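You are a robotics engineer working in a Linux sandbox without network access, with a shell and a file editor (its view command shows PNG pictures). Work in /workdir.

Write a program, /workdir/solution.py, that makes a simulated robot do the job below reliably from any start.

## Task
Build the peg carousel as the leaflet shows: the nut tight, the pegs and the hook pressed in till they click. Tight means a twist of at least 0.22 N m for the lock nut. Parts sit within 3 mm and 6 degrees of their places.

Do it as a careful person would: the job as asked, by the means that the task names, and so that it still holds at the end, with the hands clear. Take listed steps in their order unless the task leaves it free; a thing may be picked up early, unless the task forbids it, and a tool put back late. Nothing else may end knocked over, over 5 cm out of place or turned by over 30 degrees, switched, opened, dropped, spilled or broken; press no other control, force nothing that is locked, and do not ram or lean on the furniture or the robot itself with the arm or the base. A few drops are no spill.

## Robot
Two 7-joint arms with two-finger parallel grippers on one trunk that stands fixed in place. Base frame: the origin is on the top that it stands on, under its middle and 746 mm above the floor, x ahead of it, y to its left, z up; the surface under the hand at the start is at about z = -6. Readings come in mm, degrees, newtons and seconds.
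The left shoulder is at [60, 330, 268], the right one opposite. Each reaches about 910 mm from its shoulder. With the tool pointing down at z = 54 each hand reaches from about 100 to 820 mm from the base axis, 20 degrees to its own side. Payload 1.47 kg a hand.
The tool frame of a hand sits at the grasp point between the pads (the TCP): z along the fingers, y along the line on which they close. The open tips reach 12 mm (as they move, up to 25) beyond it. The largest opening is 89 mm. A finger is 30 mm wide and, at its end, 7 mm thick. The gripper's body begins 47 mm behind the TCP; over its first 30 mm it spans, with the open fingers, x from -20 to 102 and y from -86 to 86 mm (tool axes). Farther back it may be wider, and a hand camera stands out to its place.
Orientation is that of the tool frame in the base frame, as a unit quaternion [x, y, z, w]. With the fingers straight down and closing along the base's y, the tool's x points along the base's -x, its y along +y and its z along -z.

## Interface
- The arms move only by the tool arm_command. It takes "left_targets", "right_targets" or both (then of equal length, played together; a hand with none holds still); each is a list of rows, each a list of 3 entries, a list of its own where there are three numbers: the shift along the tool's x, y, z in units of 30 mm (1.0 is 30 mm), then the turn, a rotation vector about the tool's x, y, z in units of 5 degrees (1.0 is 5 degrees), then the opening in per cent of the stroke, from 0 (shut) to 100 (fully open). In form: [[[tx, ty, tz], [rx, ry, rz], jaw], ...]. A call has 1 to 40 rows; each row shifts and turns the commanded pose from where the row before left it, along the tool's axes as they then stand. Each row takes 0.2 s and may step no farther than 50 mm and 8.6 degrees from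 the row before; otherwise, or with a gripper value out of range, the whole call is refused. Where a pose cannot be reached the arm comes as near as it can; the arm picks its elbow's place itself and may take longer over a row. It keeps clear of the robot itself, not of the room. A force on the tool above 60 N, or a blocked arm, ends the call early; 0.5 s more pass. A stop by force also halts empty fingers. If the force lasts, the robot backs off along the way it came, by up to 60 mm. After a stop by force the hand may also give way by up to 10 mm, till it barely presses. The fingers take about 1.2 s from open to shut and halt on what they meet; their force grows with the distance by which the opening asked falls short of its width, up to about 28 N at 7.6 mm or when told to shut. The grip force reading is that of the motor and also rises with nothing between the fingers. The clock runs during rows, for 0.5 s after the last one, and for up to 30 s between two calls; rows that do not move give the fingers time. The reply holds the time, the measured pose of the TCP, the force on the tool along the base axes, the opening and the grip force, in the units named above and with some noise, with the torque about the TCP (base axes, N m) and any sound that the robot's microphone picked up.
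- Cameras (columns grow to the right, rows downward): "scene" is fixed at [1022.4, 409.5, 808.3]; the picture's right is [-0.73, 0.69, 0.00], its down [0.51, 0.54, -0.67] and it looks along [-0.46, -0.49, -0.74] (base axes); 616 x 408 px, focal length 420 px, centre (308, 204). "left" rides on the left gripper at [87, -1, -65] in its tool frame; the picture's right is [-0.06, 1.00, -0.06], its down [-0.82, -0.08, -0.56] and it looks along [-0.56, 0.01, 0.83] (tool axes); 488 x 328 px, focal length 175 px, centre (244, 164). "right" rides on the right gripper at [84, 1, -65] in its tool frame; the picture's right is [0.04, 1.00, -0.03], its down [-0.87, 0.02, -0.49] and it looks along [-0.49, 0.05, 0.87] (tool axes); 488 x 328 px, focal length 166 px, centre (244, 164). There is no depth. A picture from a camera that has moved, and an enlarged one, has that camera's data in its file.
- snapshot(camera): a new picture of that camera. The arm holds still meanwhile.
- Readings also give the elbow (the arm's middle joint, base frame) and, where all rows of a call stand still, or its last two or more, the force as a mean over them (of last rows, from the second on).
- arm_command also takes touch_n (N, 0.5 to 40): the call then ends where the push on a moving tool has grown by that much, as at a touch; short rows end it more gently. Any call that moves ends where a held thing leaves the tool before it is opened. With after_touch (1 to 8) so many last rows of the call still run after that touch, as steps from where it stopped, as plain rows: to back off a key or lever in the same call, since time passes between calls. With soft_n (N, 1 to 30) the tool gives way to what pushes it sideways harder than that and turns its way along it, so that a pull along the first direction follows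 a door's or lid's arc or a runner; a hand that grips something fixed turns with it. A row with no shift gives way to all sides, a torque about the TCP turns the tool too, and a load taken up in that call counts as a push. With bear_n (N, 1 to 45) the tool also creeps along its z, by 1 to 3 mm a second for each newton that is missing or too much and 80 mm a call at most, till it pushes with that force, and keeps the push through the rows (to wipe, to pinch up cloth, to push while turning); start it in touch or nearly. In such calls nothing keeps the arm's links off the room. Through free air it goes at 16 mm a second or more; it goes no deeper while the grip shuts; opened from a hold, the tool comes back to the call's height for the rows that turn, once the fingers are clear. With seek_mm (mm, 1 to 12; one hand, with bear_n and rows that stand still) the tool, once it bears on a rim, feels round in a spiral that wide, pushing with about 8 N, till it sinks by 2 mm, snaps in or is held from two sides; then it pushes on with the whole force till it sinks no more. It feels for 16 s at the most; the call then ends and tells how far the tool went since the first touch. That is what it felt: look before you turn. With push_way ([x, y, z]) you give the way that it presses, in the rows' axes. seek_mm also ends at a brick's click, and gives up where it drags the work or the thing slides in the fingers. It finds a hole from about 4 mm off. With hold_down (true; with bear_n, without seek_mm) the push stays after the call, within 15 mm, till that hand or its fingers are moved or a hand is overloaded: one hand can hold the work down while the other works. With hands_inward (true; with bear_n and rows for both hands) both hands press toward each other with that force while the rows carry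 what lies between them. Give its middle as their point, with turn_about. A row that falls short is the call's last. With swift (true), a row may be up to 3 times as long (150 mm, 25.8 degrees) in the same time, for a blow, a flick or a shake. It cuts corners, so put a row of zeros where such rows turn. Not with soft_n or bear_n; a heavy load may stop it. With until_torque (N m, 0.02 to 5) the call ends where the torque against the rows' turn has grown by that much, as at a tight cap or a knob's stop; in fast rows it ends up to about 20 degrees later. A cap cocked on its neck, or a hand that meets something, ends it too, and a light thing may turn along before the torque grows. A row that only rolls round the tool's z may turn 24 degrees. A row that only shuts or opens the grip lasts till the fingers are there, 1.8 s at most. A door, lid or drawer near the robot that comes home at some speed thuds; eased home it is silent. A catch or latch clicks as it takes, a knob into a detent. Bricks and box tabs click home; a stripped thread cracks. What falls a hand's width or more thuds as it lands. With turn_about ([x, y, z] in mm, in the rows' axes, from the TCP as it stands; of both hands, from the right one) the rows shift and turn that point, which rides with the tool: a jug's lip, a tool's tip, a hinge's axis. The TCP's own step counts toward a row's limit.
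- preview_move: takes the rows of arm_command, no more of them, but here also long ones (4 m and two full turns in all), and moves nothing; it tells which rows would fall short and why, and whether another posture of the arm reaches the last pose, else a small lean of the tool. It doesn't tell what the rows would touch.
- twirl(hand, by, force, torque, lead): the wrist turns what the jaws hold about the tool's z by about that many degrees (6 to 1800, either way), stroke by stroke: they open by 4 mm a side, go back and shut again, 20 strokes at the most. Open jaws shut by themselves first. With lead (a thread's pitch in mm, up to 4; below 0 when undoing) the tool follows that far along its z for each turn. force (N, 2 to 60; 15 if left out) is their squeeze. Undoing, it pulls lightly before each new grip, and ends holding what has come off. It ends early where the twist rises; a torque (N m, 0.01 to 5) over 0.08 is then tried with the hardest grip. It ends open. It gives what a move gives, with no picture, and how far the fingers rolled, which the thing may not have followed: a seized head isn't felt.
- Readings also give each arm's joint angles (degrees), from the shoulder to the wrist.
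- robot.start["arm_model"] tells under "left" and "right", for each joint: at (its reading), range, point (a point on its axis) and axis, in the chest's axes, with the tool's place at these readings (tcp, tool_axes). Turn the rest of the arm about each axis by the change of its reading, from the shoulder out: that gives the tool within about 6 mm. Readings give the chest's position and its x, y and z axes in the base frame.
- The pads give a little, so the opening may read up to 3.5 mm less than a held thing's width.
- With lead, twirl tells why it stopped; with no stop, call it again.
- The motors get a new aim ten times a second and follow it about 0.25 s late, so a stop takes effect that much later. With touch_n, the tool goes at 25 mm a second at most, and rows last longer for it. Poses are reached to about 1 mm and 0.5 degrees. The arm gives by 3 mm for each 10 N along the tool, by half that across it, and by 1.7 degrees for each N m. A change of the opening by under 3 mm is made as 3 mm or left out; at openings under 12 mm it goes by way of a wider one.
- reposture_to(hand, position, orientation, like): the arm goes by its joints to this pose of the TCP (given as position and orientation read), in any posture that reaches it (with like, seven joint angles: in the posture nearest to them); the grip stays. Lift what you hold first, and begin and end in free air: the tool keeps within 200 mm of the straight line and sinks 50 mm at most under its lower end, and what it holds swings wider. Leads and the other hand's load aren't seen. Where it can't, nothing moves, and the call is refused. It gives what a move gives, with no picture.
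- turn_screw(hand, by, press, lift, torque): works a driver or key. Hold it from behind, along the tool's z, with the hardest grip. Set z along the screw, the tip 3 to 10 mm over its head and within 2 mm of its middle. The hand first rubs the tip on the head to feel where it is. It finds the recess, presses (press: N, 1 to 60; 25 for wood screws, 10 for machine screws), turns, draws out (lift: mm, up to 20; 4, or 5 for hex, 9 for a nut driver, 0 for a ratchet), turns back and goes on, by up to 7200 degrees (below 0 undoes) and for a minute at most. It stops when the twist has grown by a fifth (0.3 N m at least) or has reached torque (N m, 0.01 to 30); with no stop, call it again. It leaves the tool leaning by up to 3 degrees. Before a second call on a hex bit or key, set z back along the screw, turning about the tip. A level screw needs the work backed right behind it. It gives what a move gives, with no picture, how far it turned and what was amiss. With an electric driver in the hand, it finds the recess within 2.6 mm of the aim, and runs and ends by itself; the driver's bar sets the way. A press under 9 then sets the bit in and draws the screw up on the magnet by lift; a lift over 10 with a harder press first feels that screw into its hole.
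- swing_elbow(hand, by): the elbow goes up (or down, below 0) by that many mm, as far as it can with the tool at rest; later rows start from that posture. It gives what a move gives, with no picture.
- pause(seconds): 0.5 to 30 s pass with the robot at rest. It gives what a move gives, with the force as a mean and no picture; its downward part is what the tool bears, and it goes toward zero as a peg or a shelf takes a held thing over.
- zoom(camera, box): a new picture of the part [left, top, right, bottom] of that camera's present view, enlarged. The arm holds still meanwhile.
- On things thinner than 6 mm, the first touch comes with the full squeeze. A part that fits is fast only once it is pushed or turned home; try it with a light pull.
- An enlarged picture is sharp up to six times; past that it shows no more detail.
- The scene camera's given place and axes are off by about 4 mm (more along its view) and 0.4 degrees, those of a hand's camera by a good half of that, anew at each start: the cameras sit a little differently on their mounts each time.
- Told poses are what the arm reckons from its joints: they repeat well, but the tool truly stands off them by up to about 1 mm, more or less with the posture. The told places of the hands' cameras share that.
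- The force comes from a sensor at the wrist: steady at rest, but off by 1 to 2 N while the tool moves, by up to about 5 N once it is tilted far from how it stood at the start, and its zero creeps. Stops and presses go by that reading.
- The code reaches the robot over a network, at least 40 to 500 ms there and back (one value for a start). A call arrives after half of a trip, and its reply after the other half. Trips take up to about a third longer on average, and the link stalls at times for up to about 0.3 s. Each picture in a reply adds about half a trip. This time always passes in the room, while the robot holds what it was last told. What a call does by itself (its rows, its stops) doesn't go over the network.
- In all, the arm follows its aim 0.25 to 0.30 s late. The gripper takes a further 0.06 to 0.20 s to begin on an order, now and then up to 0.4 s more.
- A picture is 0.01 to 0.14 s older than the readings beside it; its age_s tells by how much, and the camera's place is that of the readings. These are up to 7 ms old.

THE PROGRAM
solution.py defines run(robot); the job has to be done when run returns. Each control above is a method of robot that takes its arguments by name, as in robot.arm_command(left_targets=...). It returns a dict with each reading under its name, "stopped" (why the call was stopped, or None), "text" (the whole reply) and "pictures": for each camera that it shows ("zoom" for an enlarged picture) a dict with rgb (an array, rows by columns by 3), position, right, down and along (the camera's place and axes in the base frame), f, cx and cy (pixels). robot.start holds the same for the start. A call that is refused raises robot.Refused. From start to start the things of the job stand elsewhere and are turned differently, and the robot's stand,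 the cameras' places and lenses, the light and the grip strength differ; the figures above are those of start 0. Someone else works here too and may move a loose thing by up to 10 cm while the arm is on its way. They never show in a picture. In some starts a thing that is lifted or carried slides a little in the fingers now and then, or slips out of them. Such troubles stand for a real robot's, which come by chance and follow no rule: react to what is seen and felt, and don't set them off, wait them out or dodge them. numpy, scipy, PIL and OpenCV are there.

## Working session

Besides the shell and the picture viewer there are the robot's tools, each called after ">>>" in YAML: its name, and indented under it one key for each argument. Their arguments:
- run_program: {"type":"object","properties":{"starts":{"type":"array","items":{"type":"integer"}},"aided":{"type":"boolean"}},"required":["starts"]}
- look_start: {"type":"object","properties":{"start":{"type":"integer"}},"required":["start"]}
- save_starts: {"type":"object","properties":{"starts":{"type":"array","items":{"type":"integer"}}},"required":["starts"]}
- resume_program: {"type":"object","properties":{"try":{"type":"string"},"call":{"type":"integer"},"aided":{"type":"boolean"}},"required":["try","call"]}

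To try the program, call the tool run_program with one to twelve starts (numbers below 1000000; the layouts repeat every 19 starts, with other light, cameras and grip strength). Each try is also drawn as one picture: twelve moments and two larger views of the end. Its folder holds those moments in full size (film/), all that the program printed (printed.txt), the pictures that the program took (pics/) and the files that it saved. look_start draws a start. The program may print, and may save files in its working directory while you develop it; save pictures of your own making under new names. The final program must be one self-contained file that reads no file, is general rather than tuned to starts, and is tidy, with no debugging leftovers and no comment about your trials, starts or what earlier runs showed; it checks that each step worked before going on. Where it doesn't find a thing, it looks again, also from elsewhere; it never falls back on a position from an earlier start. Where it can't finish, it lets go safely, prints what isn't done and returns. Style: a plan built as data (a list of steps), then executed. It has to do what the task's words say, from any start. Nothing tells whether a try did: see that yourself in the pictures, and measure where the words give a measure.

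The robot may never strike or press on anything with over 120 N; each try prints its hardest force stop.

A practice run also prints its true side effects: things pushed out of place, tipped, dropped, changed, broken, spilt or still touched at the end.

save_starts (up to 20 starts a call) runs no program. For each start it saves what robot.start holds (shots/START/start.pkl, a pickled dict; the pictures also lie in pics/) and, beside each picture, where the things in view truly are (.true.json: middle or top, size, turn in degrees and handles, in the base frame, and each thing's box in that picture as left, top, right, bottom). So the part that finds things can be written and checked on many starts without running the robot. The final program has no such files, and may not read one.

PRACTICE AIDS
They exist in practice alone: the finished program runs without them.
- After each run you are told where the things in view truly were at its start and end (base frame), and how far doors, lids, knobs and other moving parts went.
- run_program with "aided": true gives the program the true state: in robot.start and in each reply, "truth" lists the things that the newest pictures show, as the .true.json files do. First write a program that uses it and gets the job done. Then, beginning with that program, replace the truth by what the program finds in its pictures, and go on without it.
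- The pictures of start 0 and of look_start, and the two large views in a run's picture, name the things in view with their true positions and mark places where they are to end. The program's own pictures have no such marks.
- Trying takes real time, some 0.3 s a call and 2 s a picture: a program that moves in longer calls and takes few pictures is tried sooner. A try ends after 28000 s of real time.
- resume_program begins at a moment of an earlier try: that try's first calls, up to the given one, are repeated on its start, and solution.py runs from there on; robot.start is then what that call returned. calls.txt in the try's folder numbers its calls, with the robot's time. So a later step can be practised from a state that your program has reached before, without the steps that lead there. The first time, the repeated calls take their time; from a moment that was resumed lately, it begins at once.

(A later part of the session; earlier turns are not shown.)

```bash
cd /workdir; cat src/f_hand.py src/g_scene.py src/j_run.py
```

```text
# ---------------------------------------------------------------- one hand

class Link:
    """The robot, its latest readings and the number of clicks heard so far."""

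    def __init__(self, robot):
        self.robot, self.readings, self.clicks = robot, robot.start, 0

    def call(self, name, **arguments):
        try:
            reply = getattr(self.robot, name)(**arguments)
        except self.robot.Refused as reason:
            raise Trouble(f"{name} was refused: {reason}") from None
        if "left_position" in reply:
            self.readings = reply
        self.clicks += any(sound in str(reply.get("heard")) for sound in ("snap", "click"))
        return reply


class Hand:
    """One arm with its gripper and camera.

    load is the part held, with its pose in the tool's frame; exit lists the poses that lead back to free air.
    aim is the pose that it last set out for; shunned lists the aims that ended in a trouble.
    """

    def __init__(self, link, side):
        self.link, self.side, self.sign = link, side, 1 if side == "left" else -1
        self.chain = Chain(link.readings, side)
        self.shoulder = self.chain.points[0]
        self.first = link.readings["pictures"][side]
        self.mount = inv(self.chain.tool) @ camera_pose(self.first)
        self.arm_error, self.camera_error = np.eye(4), np.eye(4)
        self.white, self.wood = np.full(3, 230.0), None
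        self.jaw, self.load, self.exit, self.walls = 100.0, None, [], NOTHING
        self.aim, self.shunned = self.pose, []

    def reading(self, name):
        return np.array(self.link.readings[f"{self.side}_{name}"], float)

    @property
    def pose(self):
        return self.arm_error @ read_pose(self.link.readings, self.side)

    @property
    def width(self):
        return int(round(float(self.reading("gripper_width"))))

    @property
    def joints(self):
        return np.radians(self.reading("joint angles"))

    @property
    def shape(self):
        return self.shape_at(self.pose, self.joints)

    @property
    def plumb(self):
        """The way to push for a force straight down: under load the arm gives way outward."""
        inward = (self.shoulder - self.pose[:3, 3]) * (1, 1, 0)
        return 0.27 * inward / norm(inward) - (0, 0, 0.96)

    def shape_at(self, tool, joints):
        limbs = (disc(45, 40).at(pose(point)) for point in self.limbs(joints[None])[0])
        return union(union(PALM, fingers(self.width)).at(tool), *limbs)

    def limbs(self, Q):
        """The middles of the balls that fill the arm, for each posture."""
        _, points, axes = self.chain.forward(Q)
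        joint, along, far, across, out = LIMBS.T
        return points[:, joint] + self.sign * (out[:, None] * axes[:, across] - far[:, None] * axes[:, along])

    def arm_room(self, obstacles, Q):
        """How near the arm comes to the obstacles. The shoulder's ball cannot dodge them and counts less."""
        limbs = self.limbs(Q)
        gaps = obstacles.distance(limbs, LIMB + 30) - LIMB
        gaps[:, 0] = 9 + gaps[:, 0] / 5
        return np.minimum(gaps, 2 + (self.walls.distance(limbs, LIMB + 60) - LIMB) / 6).min(1)

    def postures(self, tools, obstacles):
        """A posture for each tool pose, and the room that it leaves round the arm (none where it is out of reach)."""
        tools = np.reshape(tools, (-1, 4, 4))
        best, gaps, tight = np.zeros((len(tools), 7)), np.full(len(tools), -np.inf), np.arange(len(tools))
        for swivel in (0, 0.5, -0.5, 0.9):
            Q, reached = self.chain.solve(tools[tight], swivel)
            found = np.where(reached, self.arm_room(obstacles, Q), -np.inf)
            better = found > gaps[tight] + 1.5
            best[tight[better]], gaps[tight[better]] = Q[better], found[better]
            tight = np.flatnonzero((gaps < 7) & (gaps > -50))
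        from_base = norm(tools[:, :2] @ (0, 0, -100, 1) - self.shoulder[:2], axis=1)
        return best, np.minimum(gaps, (from_base - 160) / 5)

    def effort(self, tools, obstacles):
        """A cost of tool poses, for stretched joints and the way there; infinite where the arm cannot be."""
        Q, gaps = self.postures(tools, obstacles)
        base, elbow, wrist, roll = np.degrees(np.abs(Q[:, [0, 3, 5, 6]])).T
        awkward = np.maximum([(base - 75) / 15, (45 - elbow) / 15, (elbow - 150) / 15, (25 - wrist) / 10, (roll - 135) / 25], 0)
        cost = awkward.sum(0) + 3 * nearness(gaps, 8) + 0.25 * np.abs(Q - self.joints).max(1)
        for aim in self.shunned:
            cost += 3 * (norm((np.reshape(tools, (-1, 4, 4)) - aim) * (200, 200, 200, 1), axis=(1, 2)) < 110)
        return np.where(gaps > 2, cost, np.inf)

    def checked(self, reply, may_stop=False):
        """Whether the call was stopped; a lost part or a stop that was not asked for is a trouble."""
        if self.load and self.width < 3:
            lost, self.load = self.load, None
            raise Trouble(f"the {lost.kind.name} slipped out of the fingers")
        if reply["stopped"] and not may_stop:
            raise Trouble(f"the {self.side} arm was stopped: {reply['stopped']}")
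        return bool(reply["stopped"])

    def play(self, steps, **options):
        """Runs steps (shift and turn in the tool's axes)."""
        rows = [[(step[:3] / 30).tolist(), (step[3:] / 5).tolist(), self.jaw] for step in np.array(steps, float)]
        return self.checked(self.link.call("arm_command", **{self.side + "_targets": rows}, **options), bool(options))

    def move(self, goal, **options):
        """Goes straight to a pose; tells whether a touch ended the move."""
        way = untwist(inv(self.pose) @ goal)
        count = int(max(norm(way[:3]) / 40, norm(way[3:]) / 8)) + 1
        return self.play([np.r_[way[:3] @ twist(way * k / count)[:3, :3], way[3:]] / count for k in range(count)],
                         **options)

    def settle(self, goal, within, **options):
        """Goes to a pose and corrects what the arm lags behind."""
        for _ in range(4):
            way = untwist(inv(self.pose) @ goal)
            if max(norm(way[:3]), norm(way[3:])) < within:
                break
            if self.move(goal if norm(way) > 3 else self.pose @ twist(0.7 * way), **options):
                return True
        return False

    def roll(self, angle, pace, **options):
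        """Turns about the tool's z, by at most so many degrees a row."""
        count = int(np.ceil(abs(angle) / pace))
        return count > 0 and self.play([(0, 0, 0, 0, 0, angle / count)] * count, **options)

    def wrench(self, torque, zero):
        """Turns on in small steps till this twist (N m) stays at rest; returns the greatest twist felt."""
        felt = [0]
        while len(felt) < 30 and max(felt) < torque:
            self.roll(1.5, 1.5)
            felt.append(abs(self.reading("torque")[2] - zero))
        note(1, 'wrench', np.array(felt))
        return max(felt)

    def enter(self, way):
        """Feels along a way from free air to a grip."""
        self.settle(way[0], 1.5)
        for here, goal in zip(way, way[1:]):
            self.exit.insert(0, here)
            self.settle(goal, 0.6, touch_n=5)
            if norm(self.pose[:3, 3] - goal[:3, 3]) > 3:
                raise Trouble(f"the {self.side} hand met something on its way")

    def leave(self):
        """Goes back to free air."""
        while self.exit:
            goal = self.exit.pop(0)
            sideways = norm((goal - self.pose)[:2, 3]) > 10
            if self.settle(goal, 4, touch_n=7 if sideways else 14) and self.load:
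                raise Trouble(f"the {self.load.kind.name} is caught")

    def jump(self, goal, joints, splits=2):
        """Swings to a posture by the joints, in two halves if the robot does not take it as one."""
        half = (self.joints + joints) / 2
        between, told = self.chain.forward(half[None])[0][0], inv(self.arm_error) @ goal
        try:
            reply = self.link.call("reposture_to", hand=self.side, position=told[:3, 3].tolist(),
                                   orientation=Rotation.from_matrix(told[:3, :3]).as_quat().tolist(),
                                   like=np.degrees(joints).tolist())
        except Trouble:
            note(1, 'split', np.degrees(self.joints), np.degrees(joints), self.pose[:3, 3], between[:3, 3], goal[:3, 3])
            if not splits:
                raise
            self.jump(between, half, splits - 1)
            self.jump(goal, joints, splits - 1)
        else:
            self.checked(reply)

    def open(self, width):
        self.load = None
        if abs(self.jaw * STROKE / 100 - width) > 1:
            self.jaw = float(min(100, 100 * width / STROKE))
            self.play([np.zeros(6)])

    def grasp(self, part, pinch):
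        """Shuts the fingers on a part, and checks by their opening that they hold it as meant."""
        self.open(0)
        if not -3.5 <= self.width - pinch.width <= (7 if pinch.is_round and pinch.width < 10 else 2.5):
            found = self.width
            self.open(max(found, pinch.width) + 10)
            raise Trouble(f"the fingers shut to {found} mm on the {part.kind.name}, not {pinch.width} mm")
        self.load = Part(part.kind, squared(inv(self.pose) @ part.T, pinch), pinch)

    def facing(self, point, distance, azimuth, polar, spin=0.0, gaze=20.0):
        """The tool pose whose camera sees a point from that direction, gaze degrees off the tool's z."""
        sight = pose(point) @ turn(z=azimuth) @ turn(y=polar) @ shift(z=distance) @ turn(x=180)
        return sight @ turn(z=spin) @ turn(y=gaze) @ pose(-self.mount[:3, 3])

    def view(self, tool):
        """The camera's whole view at a tool pose, with the fingers in it."""
        return Photo(self.first["rgb"], self.first["f"], (self.first["cx"], self.first["cy"]),
                     tool @ self.mount @ self.camera_error, screens=union(PALM[:1], fingers(self.width)).at(tool))

    def photograph(self, points, tiles=1, margin=15):
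        """An enlarged picture that holds the points, put together from tiles by tiles pictures."""
        view = self.view(self.pose)
        pixels, border = view.project(points), margin * view.scale(points)[:, None]
        pixels = np.clip(np.r_[pixels - border, pixels + border], 0, view.size)
        zoom = min(6.0, tiles * (view.size / (np.ptp(pixels, axis=0) + 1e-6)).min())
        tile = view.size / max(zoom, tiles + 0.02)
        corner = np.clip((pixels.min(0) + pixels.max(0) - tiles * tile) / 2, 0, view.size - tiles * tile - 1e-6)
        f, centre = view.f * view.size[0] / tile[0], (view.centre + 0.5 - corner) * view.size / tile
        pieces = []
        for row, column in product(range(tiles), repeat=2):
            low = corner + tile * (column, row)
            picture = self.link.call("zoom", camera=self.side, box=np.r_[low, low + tile].tolist())["pictures"]["zoom"]
            k = f / picture["f"]
            offset = centre - 0.5 - view.size * (column, row) - k * (np.array([picture["cx"], picture["cy"]]) - 0.5)
            pieces.append(cv2.warpAffine(picture["rgb"], np.c_[k * np.eye(2), offset], view.size.tolist(),
                                         borderMode=cv2.BORDER_REPLICATE))
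        rgb = np.vstack([np.hstack(pieces[k:k + tiles]) for k in range(0, len(pieces), tiles)])
        return Photo(rgb, f, centre, self.arm_error @ camera_pose(picture) @ self.camera_error,
                     self.white, self.wood, view.screens)


# ---------------------------------------------------------------- what is where

class Scene:
    """The board and the things round it, the loose parts, and the parts built in by (kind, spoke)."""

    def __init__(self, board, furniture):
        self.board = self.hub = board
        self.jig, self.furniture = union(GROUND, JIG).at(board), furniture
        self.loose, self.built = [], {}

    @property
    def solids(self):
        return union(self.jig, *self.furniture)

    @property
    def parts(self):
        return self.loose + list(self.built.values())

    @property
    def arms(self):
        return {spoke: part for (kind, spoke), part in self.built.items() if kind is ARM}

    @property
    def hub_corners(self):
        return apply(self.hub, lattice((-25, 25), (-25, 25), [0]))

    def things(self, *but):
        return union(self.solids, *(part.bulk for part in self.parts if part not in but))

    def seat(self, kind, spoke):
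        """The pose in which a part is let go on the carousel."""
        if kind is ARM:
            return self.hub @ turn(z=60 * spoke) @ shift(SOCKET_RADIUS)
        if kind in (NUT, HOOK):
            return self.hub @ shift(z=THREAD_START if kind is NUT else HOOK_HOME)
        return self.arms[spoke].T @ shift(EYES[kind is RED], 0, 8)

    def refit(self, part, photos, **options):
        """A part's pose in these photos, or None if they show that it is not near where it was."""
        kind, others = part.kind, self.things(part)
        photos = [photo.behind(others) for photo in photos]
        fits = [locate(Part(kind, part.T @ turn(z=spin)), photos, **options)
                for spin in (range(0, 180, 30) if kind in (YELLOW, RED) else [0])]
        T, met = max(fits, key=lambda fit: fit[1].mean())
        note(2, 'refit', kind.name, met.mean(), len(met), untwist(inv(part.T) @ T), keep=(kind, part.T, T, photos))
        if len(met) < 30:
            return part.T
        if kind.is_round:
            T = T @ turn(z=heading((inv(T) @ part.T)[:, 0]))
        return T if met.mean() > 0.5 else None

    def confirm(self, part, photos, **options):
        """Tells whether a loose part is near where it was, and follows it; if it is not, it is struck off."""
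        if part.racked:
            options = {"slack": (2, 2, 0.05, 0.05, 0.05, 3), "pivot": pose(part.middle), "shape": part.kind.top}
        T = self.refit(part, photos, **options)
        if T is None or (part.racked and norm(apply(T, part.kind.middle) - part.middle) > 5):
            self.loose.remove(part)
            return False
        part.T = T
        return True

    def inspect(self, photos):
        """Follows the carousel, which may turn in its cup, and the arms, which have play in their sockets."""
        arms, before = self.arms, self.hub
        if arms:
            bars = np.concatenate([apply(arm.T, lattice((25, 35, 62, 70, 78), (-4, 4), [8])) for arm in arms.values()])
            turns = [self.hub @ turn(z=angle) for angle in sorted(range(-28, 29, 4), key=abs)]
            scores = [shown(photos, "blue", apply(T @ inv(before), bars)) for T in turns]
            self.hub = turns[np.argmax(scores) if max(scores) > scores[0] + 0.15 else 0]
        if len(arms) < ARM.count:
            things = union(self.jig, *(arm.bulk.at(self.hub @ inv(before)) for arm in arms.values()))
            T, met = fit_edges(socket_outline, [photo.layers("white") for photo in photos], self.hub,
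                               [photo.behind(things) for photo in photos], (1, 1, 0.1, 0.01, 0.01, 4), (3, 2, 1, 0.7))
            note(2, 'hub', met.mean(), len(met), untwist(inv(self.hub) @ T))
            self.hub = T if met.mean() > 0.55 and len(met) > 30 else self.hub
        for part in self.built.values():
            part.T = self.hub @ inv(before) @ part.T
        for arm in arms.values():
            T = self.refit(arm, photos, slack=(0.7, 0.7, 0.05, 0.01, 0.01, 2), reaches=(5, 3, 2, 1), pivot=arm.T)
            arm.T = arm.T if T is None else T
        if len(arms) == ARM.count:
            tenons = apply(inv(self.hub), [arms[spoke].T[:3, 3] for spoke in range(6)])
            middle = tenons.mean(0) * (1, 1, 0)
            self.hub = self.hub @ pose(middle) @ turn(z=wrap(heading((tenons - middle).T), 60).mean())
        for (kind, spoke), part in self.built.items():
            if kind in (YELLOW, RED):
                part.T = self.seat(kind, spoke)


# ---------------------------------------------------------------- the plan

Step = namedtuple("Step", "name action arguments", defaults=[()])
SPOKES = (3, 4, 2, 5, 1, 0)
ATTEMPTS = 12


def each_spoke(name, action, kind):
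    return [Step(f"{name} {kind.name} {count}", action, (kind, spoke)) for count, spoke in enumerate(SPOKES, 1)]


PLAN = [
    Step("find the hub", Cell.find_hub),
    Step("measure the hub", Cell.calibrate),
    Step("find the parts", Cell.survey, HALVES),
    *each_spoke("set in", Cell.place, ARM),
    Step("free what lies under the rack", Cell.uncover),
    Step("set the lock nut on", Cell.place, (NUT,)),
    Step("tighten the lock nut", Cell.tighten),
    *each_spoke("set in", Cell.place, YELLOW),
    *each_spoke("press in", Cell.press, YELLOW),
    *each_spoke("set in", Cell.place, RED),
    *each_spoke("press in", Cell.press, RED),
    Step("set the hook on", Cell.place, (HOOK,)),
    Step("press the hook in", Cell.press, (HOOK,)),
    Step("take the hands away", Cell.stand_clear),
]


def attempt(cell, step):
    """Tries a step till it works; tells whether it did. A measurement with too little in view counts as a trouble."""
    for hand in cell.hands:
        hand.shunned.clear()
    for count in range(ATTEMPTS):
        try:
            if count or step is PLAN[-1]:
                cell.recover()
            step.action(cell, *step.arguments)
            return True
        except (Trouble, ValueError, cv2.error) as trouble:
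            note(1, '' if isinstance(trouble, Trouble) else 'EXC ' + traceback.format_exc())
            print(f"{step.name}: {trouble}")
    return False


def run(robot):
    cell = Cell(robot)
    for index, step in enumerate(PLAN):
        if not attempt(cell, step):
            if cell.scene:
                attempt(cell, PLAN[-1])
            print("Not done:", ", ".join(step.name for step in PLAN[index:]))
            return
    print("The carousel is built.")
```

```bash
cd /workdir; head -c 29000 src/i_cell.py
```

```text
# ---------------------------------------------------------------- the robot at work

# Areas of the board, as ranges of x and y: its two halves, and the nooks in which a part can hide.
HALVES = (((-30, 420), (-205, 240)), ((-460, 30), (-205, 240)))
NOOKS = (((-140, 140), (-140, 140)), ((140, 360), (-110, 30)), ((140, 360), (40, 210)))
NUT_STROKE, TIGHT = 240, 0.22
WIGGLE = [angle * np.eye(6)[axis] for axis in (4, 3, 5, 4) for angle in (2, 0, -2, -2, 0, 2)]


class Cell:
    """Both hands, and what they can do."""

    def __init__(self, robot):
        self.link = Link(robot)
        self.hands = [Hand(self.link, side) for side in ("left", "right")]
        self.scene = self.planner = None
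        self.expected = sum(kind.count for kind in KINDS)

    def set_board(self, board):
        """Begins the scene. Until the table has been surveyed, the room over it and round the leaflet is kept clear."""
        leaflet = glimpse_leaflet(board, self.link.robot.start["pictures"]["scene"])
        self.scene = Scene(board, [box(900, 900, (TABLE_TOP, 0)).at(board)]
                           + [leaflet.at(pose(x * board[:3, 0])) for x in (-15, 15)])
        self.planner = Planner(self.scene, self.hands)
        for hand in self.hands:
            hand.walls = BEYOND.at(board)

    # ------------------------------------------------------------ moving

    def travel(self, hand, goal):
        """Takes a hand to a pose in free air; if need be, by way of the air over the hub or of its post."""
        hand.leave()
        hand.aim, overhead = goal, pose(self.scene.board[:3, 3] + (0, 0, 170), goal[:3, :3])
        if not self.swing(hand, goal) and not any(self.swing(hand, via) and self.swing(hand, goal)
                                                  for via in (overhead, self.post(hand))):
            raise Trouble(f"the {hand.side} arm has no free way")

    def swing(self, hand, goal):
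        """Swings an arm to a pose; tells whether there was a way."""
        if norm(untwist(inv(hand.pose) @ goal)) > 12:
            route = self.planner.route(hand, goal)
            if route is None:
                return False
            hand.settle(route[0], 6)
            hand.jump(*route[1:])
        hand.settle(goal, 3)
        return True

    def post(self, hand):
        """The pose, out of the other hand's way, from which a hand watches the carousel."""
        things, angles = self.scene.things(), lattice((490, 450, 410), (78, 66, 90, 102), (58, 50, 42))
        tools = np.array([hand.facing(self.scene.board[:3, 3], *some) for some in angles * (1, hand.sign, 1)])
        gaps = np.minimum(hand.postures(tools, things)[1], room(things, tools, hand.width) / 2)
        return tools[np.argmin(np.abs(angles - angles[0]) @ (0.03, 0.05, 0.1) + 8 * nearness(gaps, 8) + 99 * (gaps <= 0))]

    def retire(self, hand):
        """Takes a hand to its post. If it has no way there, the other goes first, or else it feels its way a little."""
        other, post = self.planner.other(hand), self.post(hand)
        hand.leave()
        if not (self.swing(hand, post) or self.swing(other, self.post(other)) and self.swing(hand, post)):
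            toward = (post - hand.pose)[:3, 3]
            hand.move(pose(60 * toward / max(norm(toward), 60)) @ hand.pose, touch_n=5)
        self.travel(hand, post)

    def make_way(self, hand):
        self.retire(self.planner.other(hand))

    def stand_clear(self):
        for hand in self.hands:
            hand.leave()
        for hand in sorted(self.hands, key=lambda hand: -hand.sign * hand.pose[1, 3]):
            self.retire(hand)

    # ------------------------------------------------------------ looking

    def find_hub(self):
        """Looks for the hub's white top, from where the hands are and then from farther out."""
        middle = np.array([550, 0, -6 - TABLE_TOP])
        for ahead, hand in product((0, 70, 70), self.hands):
            hand.settle(shift(ahead, 0.3 * ahead * hand.sign) @ hand.pose, 3)
            photo = hand.photograph(middle[None], margin=1000)
            quality, board = spot_hub(photo, middle, 380, 2, range(60, 120, 10))
            note(1, 'hub spotted', quality, board[:3, 3])
            if quality > 0.78:
                self.set_board(board)
                return self.stand_clear()
        raise Trouble("the hub is not in view")

    def calibrate(self):
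        """Fits the hub's pose, and the errors of both cameras and both arms, to pictures from many sides."""
        near, sightings = self.scene.hub[:3, 3], []
        for k, hand in enumerate(self.hands):
            outward, whites = heading(near - hand.shoulder), []
            views = [hand.facing(near, distance, outward + hand.sign * azimuth, polar)
                     for distance, azimuth, polar in ((230, 120, 55), (180, 110, 20), (230, 0, -15), (180, -110, 20))]
            for view in views + [self.post(hand)]:
                if np.isfinite(hand.effort(view, self.scene.things())[0]):
                    self.travel(hand, view)
                    photo = hand.photograph(near[None], margin=55)
                    T, white, quality = measure_hub(photo, near)
                    note(2, 'sighting', quality)
                    if quality > 0.75:
                        sightings.append((k, photo.T, inv(photo.T) @ T))
                        whites.append(white)
            if len(whites) < 3:
                raise Trouble(f"the {hand.side} camera does not show the hub clearly")
            hand.white = np.median(whites, 0)

        def unpack(x):
            return pose(x[:3]) @ turn(z=x[3]), [(pose(v[:3]), twist(v[3:])) for v in x[4:].reshape(2, 9)]

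        def misfit(x):
            board, errors = unpack(x)
            left = np.array([untwist(inv(board) @ errors[k][0] @ camera @ errors[k][1] @ seen)
                             for k, camera, seen in sightings])
            left[:, 5] = wrap(left[:, 5], 60)
            return np.r_[(left / (0.4, 0.4, 0.4, 0.5, 0.5, 0.15)).ravel(),
                         x[4:] / np.tile((0.5, 0.5, 0.5, 2, 2, 6, 0.25, 0.25, 0.25), 2)]

        first = sightings[0][1] @ sightings[0][2]
        fit = least_squares(misfit, np.r_[first[:3, 3], heading(first[:, 0]), np.zeros(18)])
        note(1, 'calibrated', fit.x, fit.fun.std())
        board, errors = unpack(fit.x)
        self.set_board(board)
        for hand, error in zip(self.hands, errors):
            hand.arm_error, hand.camera_error = error

    def look(self, hand, points, distance, count, tiles=1):
        """Photos of the points from several sides."""
        self.make_way(hand)
        hand.leave()
        hand.open(STROKE)
        photos = []
        for _ in range(3 * count):
            try:
                self.travel(hand, self.planner.vantage(hand, points, distance, photos))
            except Trouble:
                note(1, 'TROUBLE vantage')
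                hand.shunned += [hand.aim] * 3
                continue
            photos.append(hand.photograph(points, tiles, 25))
            if len(photos) == count:
                return photos
        raise Trouble(f"the {hand.side} hand has too few places to look from")

    def watch(self, points):
        """A photo of the points by each hand, from where it is."""
        return [hand.photograph(points).behind(self.planner.other(hand).shape) for hand in self.hands]

    def survey(self, *areas):
        """Looks over areas of the board, checks the loose parts known there and finds the others."""
        scene, albums, is_first = self.scene, [], len(areas) > 1
        for area in areas:
            low, high = np.transpose(area)
            hand, size = self.hands[int(sum(area[0]) < 0)], norm(high - low)
            floor = apply(scene.board, lattice(*np.linspace(low + 25, high - 25, 15).T, [MAT_TOP + 8]))
            albums.append(self.look(hand, floor[scene.jig.distance(floor) > 2], 130 + 0.4 * size, 4, 1 + int(size > 400)))
            if hand.wood is None:
                hand.white, hand.wood = learn_palette(scene.board, [photo.behind(scene.jig) for photo in albums[-1]])
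            for photo in albums[-1]:
                photo.white, photo.wood = hand.white, hand.wood
        if is_first:
            photos = sum(albums, [])
            scene.furniture = [find_leaflet(scene.board, photos)]
            scene.furniture += find_cloth(scene.board, [photo.behind(scene.solids) for photo in photos])
        for area, photos in zip(areas, albums):
            region = box(*area, 200).at(scene.board)
            for part in [part for part in scene.loose if region.distance(part.middle) < 0]:
                scene.confirm(part, photos)
            photos = [photo.behind(scene.things(*scene.loose)) for photo in photos]
            note(1, 'survey', area, keep=(area, photos, scene))
            scene.loose += find_racked(scene.board, photos, scene.parts)
            for kind in (HOOK, ARM, YELLOW, RED, NUT):
                scene.loose += search(kind, scene, area, photos)
        note(1, 'found', [sum(part.kind is kind for part in scene.parts) for kind in KINDS])

    def survey_round(self, part):
        x, y, _ = apply(inv(self.scene.board), part.middle)
        self.survey(((x - 140, x + 140), np.clip((y - 140, y + 140), *HALVES[0][1])))

    def take_stock(self, kind):
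        """Searches on as long as a part has gone missing or none of this kind is at hand."""
        scene = self.scene
        for area in NOOKS + HALVES:
            if len(scene.parts) < self.expected or not any(part.kind is kind for part in scene.loose):
                self.survey(area)
        self.expected = len(scene.parts)

    def follow(self, part, photos, **options):
        """Updates a loose part's pose and tells how it has changed."""
        before = part.T
        if not self.scene.confirm(part, photos, **options):
            self.survey_round(part)
            raise Trouble(f"the {part.kind.name} is no longer where it was seen")
        return part.T @ inv(before)

    def examine(self, part):
        """Takes a close look at a part that lies about."""
        if not part.racked:
            self.follow(part, self.look(self.planner.by_side(part)[0], part.skin[::4], 210, 2))

    def check_seat(self, part, spoke):
        """Tells whether a part sits in its seat, and if so counts it as built in."""
        scene, kind = self.scene, part.kind
        photos = self.watch(np.r_[part.skin, scene.hub_corners])
        T = scene.refit(part, photos, slack=(2, 2, 4, 3, 3, 4), shape=kind.top)
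        if T is None or abs(T[2, 3] - part.T[2, 3]) > 4:
            return False
        scene.built[kind, spoke], part.racked = part, True
        scene.inspect(photos)
        return True

    def check_grip(self, hand, photos):
        """Measures how the load lies in the fingers."""
        load, tool = hand.load, hand.pose
        play = 5 if load.pinch.is_round else 1
        T = self.scene.refit(Part(load.kind, tool @ load.T), photos, slack=(5, 0.6, 5, play, 15, play),
                             reaches=(9, 7, 5, 3, 2, 1.5, 1), pivot=tool @ pose((load.T @ load.pinch.frame)[:3, 3]))
        if T is None:
            raise Trouble(f"the {load.kind.name} does not lie in the fingers as it was taken")
        load.T = inv(tool) @ T

    # ------------------------------------------------------------ handling

    def take(self, part, reach):
        """Picks a loose part up, and returns the hand that holds it."""
        hand, middle = reach.hand, part.middle
        note(1, 'take', part.kind.name, apply(inv(self.scene.board), middle), hand.side, 'cost', reach.cost, 'w', reach.load.pinch.width, reach.opening, 'tilt', arccos(-reach.way[-1][2, 2]), len(reach.way), len(reach.exit), truth=part)
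        part.misses += 1
        self.make_way(hand)
        self.travel(hand, reach.way[0])
        hand.open(reach.opening)
        change = self.follow(part, [hand.photograph(part.skin)], slack=(4, 4, 0.05, 0.05, 0.05, 6), pivot=pose(middle))
        if norm(part.middle - middle) > 5:
            raise Trouble(f"the {part.kind.name} has been moved")
        hand.enter(change @ reach.way)
        hand.grasp(part, reach.load.pinch)
        self.scene.loose.remove(part)
        hand.exit = list(change @ reach.exit)
        hand.leave()
        return hand

    def fetch(self, part, seat=None):
        """Looks at a part and picks it up; if it lies badly, frees it instead."""
        self.examine(part)
        reach = self.planner.pick(part, seat)
        if reach is None or (part.misses > 2 and not part.racked):
            part.misses = 0 if reach else part.misses + 1
            self.free(part)
        return self.take(part, reach)

    def free(self, part):
        """Does one thing toward getting at a part: lays a neighbour aside, or rakes the part into the open."""
        planner, name = self.planner, part.kind.name
        neighbour = planner.in_the_way(part, Planner.pick)
        raking = None if neighbour else planner.raking(part)
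        if raking:
            self.rake(part, *raking)
            raise Trouble(f"the {name} had to be raked out first")
        neighbour = neighbour or planner.in_the_way(part, Planner.raking)
        if neighbour is None:
            raise Trouble(f"the fingers cannot get at the {name}")
        self.examine(neighbour)
        reach = planner.pick(neighbour)
        if reach:
            self.put_down(self.take(neighbour, reach))
        raise Trouble(f"a {neighbour.kind.name} lay in the way of the {name}")

    def rake(self, part, hand, way, reach):
        """Draws a part along with the shut fingers, or with an arm borrowed from the hub."""
        note(1, 'rake', part.kind.name, hand.side, bool(reach), (inv(self.scene.board) @ way)[2:, :3, 3])
        if reach:
            arm = self.scene.built.pop(RAKE)
            self.scene.loose.append(arm)
            self.take(arm, reach)
            self.check_grip(hand, self.watch(apply(hand.pose, hand.load.skin)))
            way = way @ reach.load.T @ inv(hand.load.T)
        self.make_way(hand)
        self.travel(hand, way[0])
        if not reach:
            hand.open(0)
        hand.enter(way[:4])
        hand.move(way[4], touch_n=6)
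        hand.exit[0] = way[1] @ inv(way[4]) @ hand.pose
        hand.leave()
        if reach:
            self.put_down(hand)
        self.survey_round(part)

    def hand_over(self, giver, seat):
        """Passes the load to the other hand, which takes it so that it can seat it."""
        load, meeting = giver.load, self.planner.meeting(giver, giver.load, seat)
        if meeting is None:
            raise Trouble(f"the {load.kind.name} has to be taken anew")
        place, reach = meeting
        taker, planned = reach.hand, Part(load.kind, place @ load.T)
        note(1, 'handover', apply(inv(self.scene.board), place[:3, 3]), place[:3, 2], reach.way[0][:3, 2], reach.cost)
        self.travel(giver, place)
        taker.open(reach.opening)
        self.travel(taker, reach.way[0])
        self.check_grip(giver, self.watch(planned.skin))
        part = Part(load.kind, giver.pose @ load.T)
        way = part.T @ inv(planned.T) @ reach.way
        if room(giver.shape, way, reach.opening).min() < 0:
            raise Trouble(f"the {load.kind.name} has slid too far to be passed on")
        taker.enter(way)
        taker.grasp(part, reach.load.pinch)
        giver.open(load.pinch.width + OPENINGS[0])
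        taker.exit, giver.exit = [], [giver.pose @ shift(z=-STANDOFF)]
        giver.leave()
        return taker

    def put_down(self, hand):
        """Lays the load on a free spot of the mat."""
        hand.leave()
        self.make_way(hand)
        load, tool = hand.load, self.planner.resting(hand, hand.load)
        self.travel(hand, shift(z=60) @ tool)
        hand.exit = [hand.pose]
        hand.move(shift(z=-1) @ tool, touch_n=3)
        self.scene.loose.append(Part(load.kind, hand.pose @ load.T))
        hand.open(load.pinch.width + OPENINGS[0])
        hand.leave()

    def insert(self, hand, spoke):
        """Lowers the load into its seat and lets it go."""
        scene, load, kind = self.scene, hand.load, hand.load.kind
        place = self.planner.seating(hand, load, scene.seat(kind, spoke))
        if place is None:
            raise Trouble(f"the {kind.name} cannot be seated as it is held")
        spin, clicks = inv(scene.seat(kind, spoke)) @ place, self.link.clicks

        def above(height):
            return shift(z=height) @ scene.seat(kind, spoke) @ spin @ inv(load.T)

        def height():
            return (hand.pose @ load.T - scene.seat(kind, spoke))[2, 3]

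        self.make_way(hand)
        self.travel(hand, above(kind.entry + 36))
        hand.move(above(kind.entry + 18), touch_n=5)
        photos = self.watch(np.r_[apply(hand.pose, load.skin), apply(place, kind.skin), scene.hub_corners])
        self.check_grip(hand, photos)
        scene.inspect([photo.behind(load.bulk.at(hand.pose)) for photo in photos])
        hand.settle(above(kind.entry + 3), 0.35, touch_n=4)
        hand.exit = [above(max(kind.entry, 15) + HOVER)]
        hand.move(above(-0.5), touch_n=4)
        note(1, 'lowered', height(), (hand.pose @ load.T - scene.seat(kind, spoke))[:2, 3], hand.reading('contact_force'))
        down = (-hand.pose[2, :3]).tolist()
        if height() > 2:
            hand.play(np.zeros((5, 6)), bear_n=9, push_way=down, **({"seek_mm": 4} if height() > 0.6 * kind.entry else {}))
            note(1, 'sought', height(), (hand.pose @ load.T - scene.seat(kind, spoke))[:2, 3])
        if 2 < height() < kind.entry - 4:
            hand.play(WIGGLE, bear_n=14, push_way=down)
            note(1, 'wiggled', height(), (hand.pose @ load.T - scene.seat(kind, spoke))[:2, 3])
        if height() > 4:
            raise Trouble(f"the {kind.name} does not go into its seat")
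        hand.open(load.pinch.width + RELEASE)
        hand.leave()
        if not self.check_seat(Part(kind, scene.seat(kind, spoke) @ spin, clicked=self.link.clicks > clicks), spoke):
            raise Trouble(f"the {kind.name} does not sit in its seat")

    # ------------------------------------------------------------ the steps of the job

    def place(self, kind, spoke=0):
        """Fetches a part and sets it into its seat, unless it is there already."""
        scene = self.scene
        if len(scene.parts) < self.expected and (kind, spoke) not in scene.built:
            self.stand_clear()
            self.check_seat(Part(kind, scene.seat(kind, spoke)), spoke)
        if (kind, spoke) in scene.built:
            return
        self.take_stock(kind)
        wanted, seat = [part for part in scene.loose if part.kind is kind], scene.seat(kind, spoke)
        if not wanted:
            raise Trouble(f"no {kind.name} is to be seen")
        hand = self.fetch(self.planner.easiest(wanted), seat)
        if self.planner.seating(hand, hand.load, seat) is None:
            hand = self.hand_over(hand, seat)
        self.insert(hand, spoke)

    def uncover(self):
        """Frees the parts that lie too far under the rack for the fingers, while an arm can still serve as a rake."""
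        scene = self.scene
        self.place(*RAKE)
        self.take_stock(NUT)
        for part in scene.loose:
            if not part.racked and scene.jig.distance(part.skin + (0, 0, 48)).min() < 0:
                self.examine(part)
                if not self.planner.without(scene.loose).pick(part):
                    self.free(part)

    def tighten(self):
        """One hand keeps the carousel from turning while the other screws the nut down and twists it tight."""
        scene, nut = self.scene, self.scene.built[NUT, 0]
        hand, middle, astride = self.planner.screwing()
        helper = self.planner.other(hand)
        note(1, 'screwing', hand.side, arccos(-astride[2, 2]), apply(inv(scene.board), astride[:3, 3]))
        self.make_way(hand)
        self.travel(hand, shift(z=HOVER) @ middle @ turn(z=-NUT_STROKE / 2))
        self.travel(helper, astride @ shift(z=-STANDOFF))
        helper.open(38)
        helper.enter([helper.pose, astride])
        helper.open(26.5)
        hand.exit, met = [hand.pose], False
        left = (nut.T[2, 3] - scene.hub[2, 3] - NUT_HOME) / LEAD * 360
        while not met and left > -900:
            start = middle @ turn(z=-NUT_STROKE / 2)
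            hand.open(46)
            hand.roll(-NUT_STROKE / 2 - untwist(inv(middle) @ hand.pose)[5], 24)
            hand.settle(start, 1, touch_n=5)
            zero = hand.reading("torque")[2]
            hand.open(0)
            if abs(hand.width - 35) > 3:
                raise Trouble("the fingers do not hold the nut by its knob")
            met = hand.roll(NUT_STROKE, 24 if left > 2 * NUT_STROKE else 6, bear_n=3, until_torque=0.12)
            left -= NUT_STROKE
            middle[2, 3] = hand.pose[2, 3]
            note(1, 'stroke', left, middle[2, 3] - scene.hub[2, 3] - 5 - tip(36), helper.reading('contact_force'))
        tight = hand.wrench(1.45 * TIGHT, zero) > 1.15 * TIGHT
        hand.open(46)
        helper.open(38)
        hand.exit = [shift(z=HOVER) @ hand.pose]
        self.stand_clear()
        photos = self.watch(apply(scene.hub, lattice((-120, 120), (-120, 120), [0])))
        nut.T = scene.hub @ shift(z=NUT_HOME + 1)
        scene.inspect(photos)
        T = scene.refit(nut, photos, slack=(1, 1, 6, 0.1, 0.1, 0.1))
        if T is not None:
            nut.T = T
        if not tight or nut.T[2, 3] - scene.hub[2, 3] > NUT_HOME + 2:
            raise Trouble("the nut is not down and tight")

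    def press(self, kind, spoke=0):
        """Presses a part in with the fingertips till it clicks. Outer pegs would tip the carousel: it is held down."""
        scene, part = self.scene, self.scene.built[kind, spoke]
        if part.clicked:
            return
        stands = self.planner.pressing(part, [scene.built[YELLOW, (spoke + k) % 6] for k in (2, 3, 4) if kind is RED])
        if len(stands) == 1:
            self.make_way(stands[0][0])
        else:
            self.stand_clear()
        planned = [rest.T for _, rest, _ in stands]
        for hand, _, tool in stands:
            self.travel(hand, shift(z=HOVER + 45 * (kind is HOOK)) @ tool)
            hand.open(22 * (kind is HOOK))
        scene.inspect(self.watch(np.concatenate([arm.skin for arm in scene.arms.values()])))
        clicks = self.link.clicks
        for (hand, rest, tool), before in zip(stands, planned):
            tool = pose(rest.T[:3, 3] - before[:3, 3]) @ tool
            hand.enter([hand.pose, shift(z=2) @ tool])
            hand.open(0)
            hand.move(shift(z=-4) @ tool, touch_n=3)
            if rest is not part:
                hand.play(np.zeros((3, 6)), bear_n=14, hold_down=True, push_way=(hand.plumb @ tool[:3, :3]).tolist())
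        for force in (16, 28, 40):
            hand.move(pose(45 * hand.plumb) @ hand.pose, touch_n=force)
            note(1, 'pressed', force, (hand.pose - tool)[:3, 3], [h.reading('contact_force') for h in self.hands])
            part.clicked = self.link.clicks > clicks
            if part.clicked:
                break
        hand.open(22 * (kind is HOOK))
        for hand, _, _ in reversed(stands):
            hand.leave()
        if not part.clicked:
            raise Trouble(f"the {kind.name} did not click")

    def recover(self):
        """After a trouble: both hands back to free air, and empty."""
        for hand in sorted(self.hands, key=lambda hand: hand.load is not None):
            hand.shunned.append(hand.aim)
            if hand.load is None and hand.jaw == 0 and hand.width > 2:
                hand.open(hand.width + OPENINGS[0])
            hand.leave()
        for hand in self.hands:
            if hand.load:
                self.put_down(hand)
```

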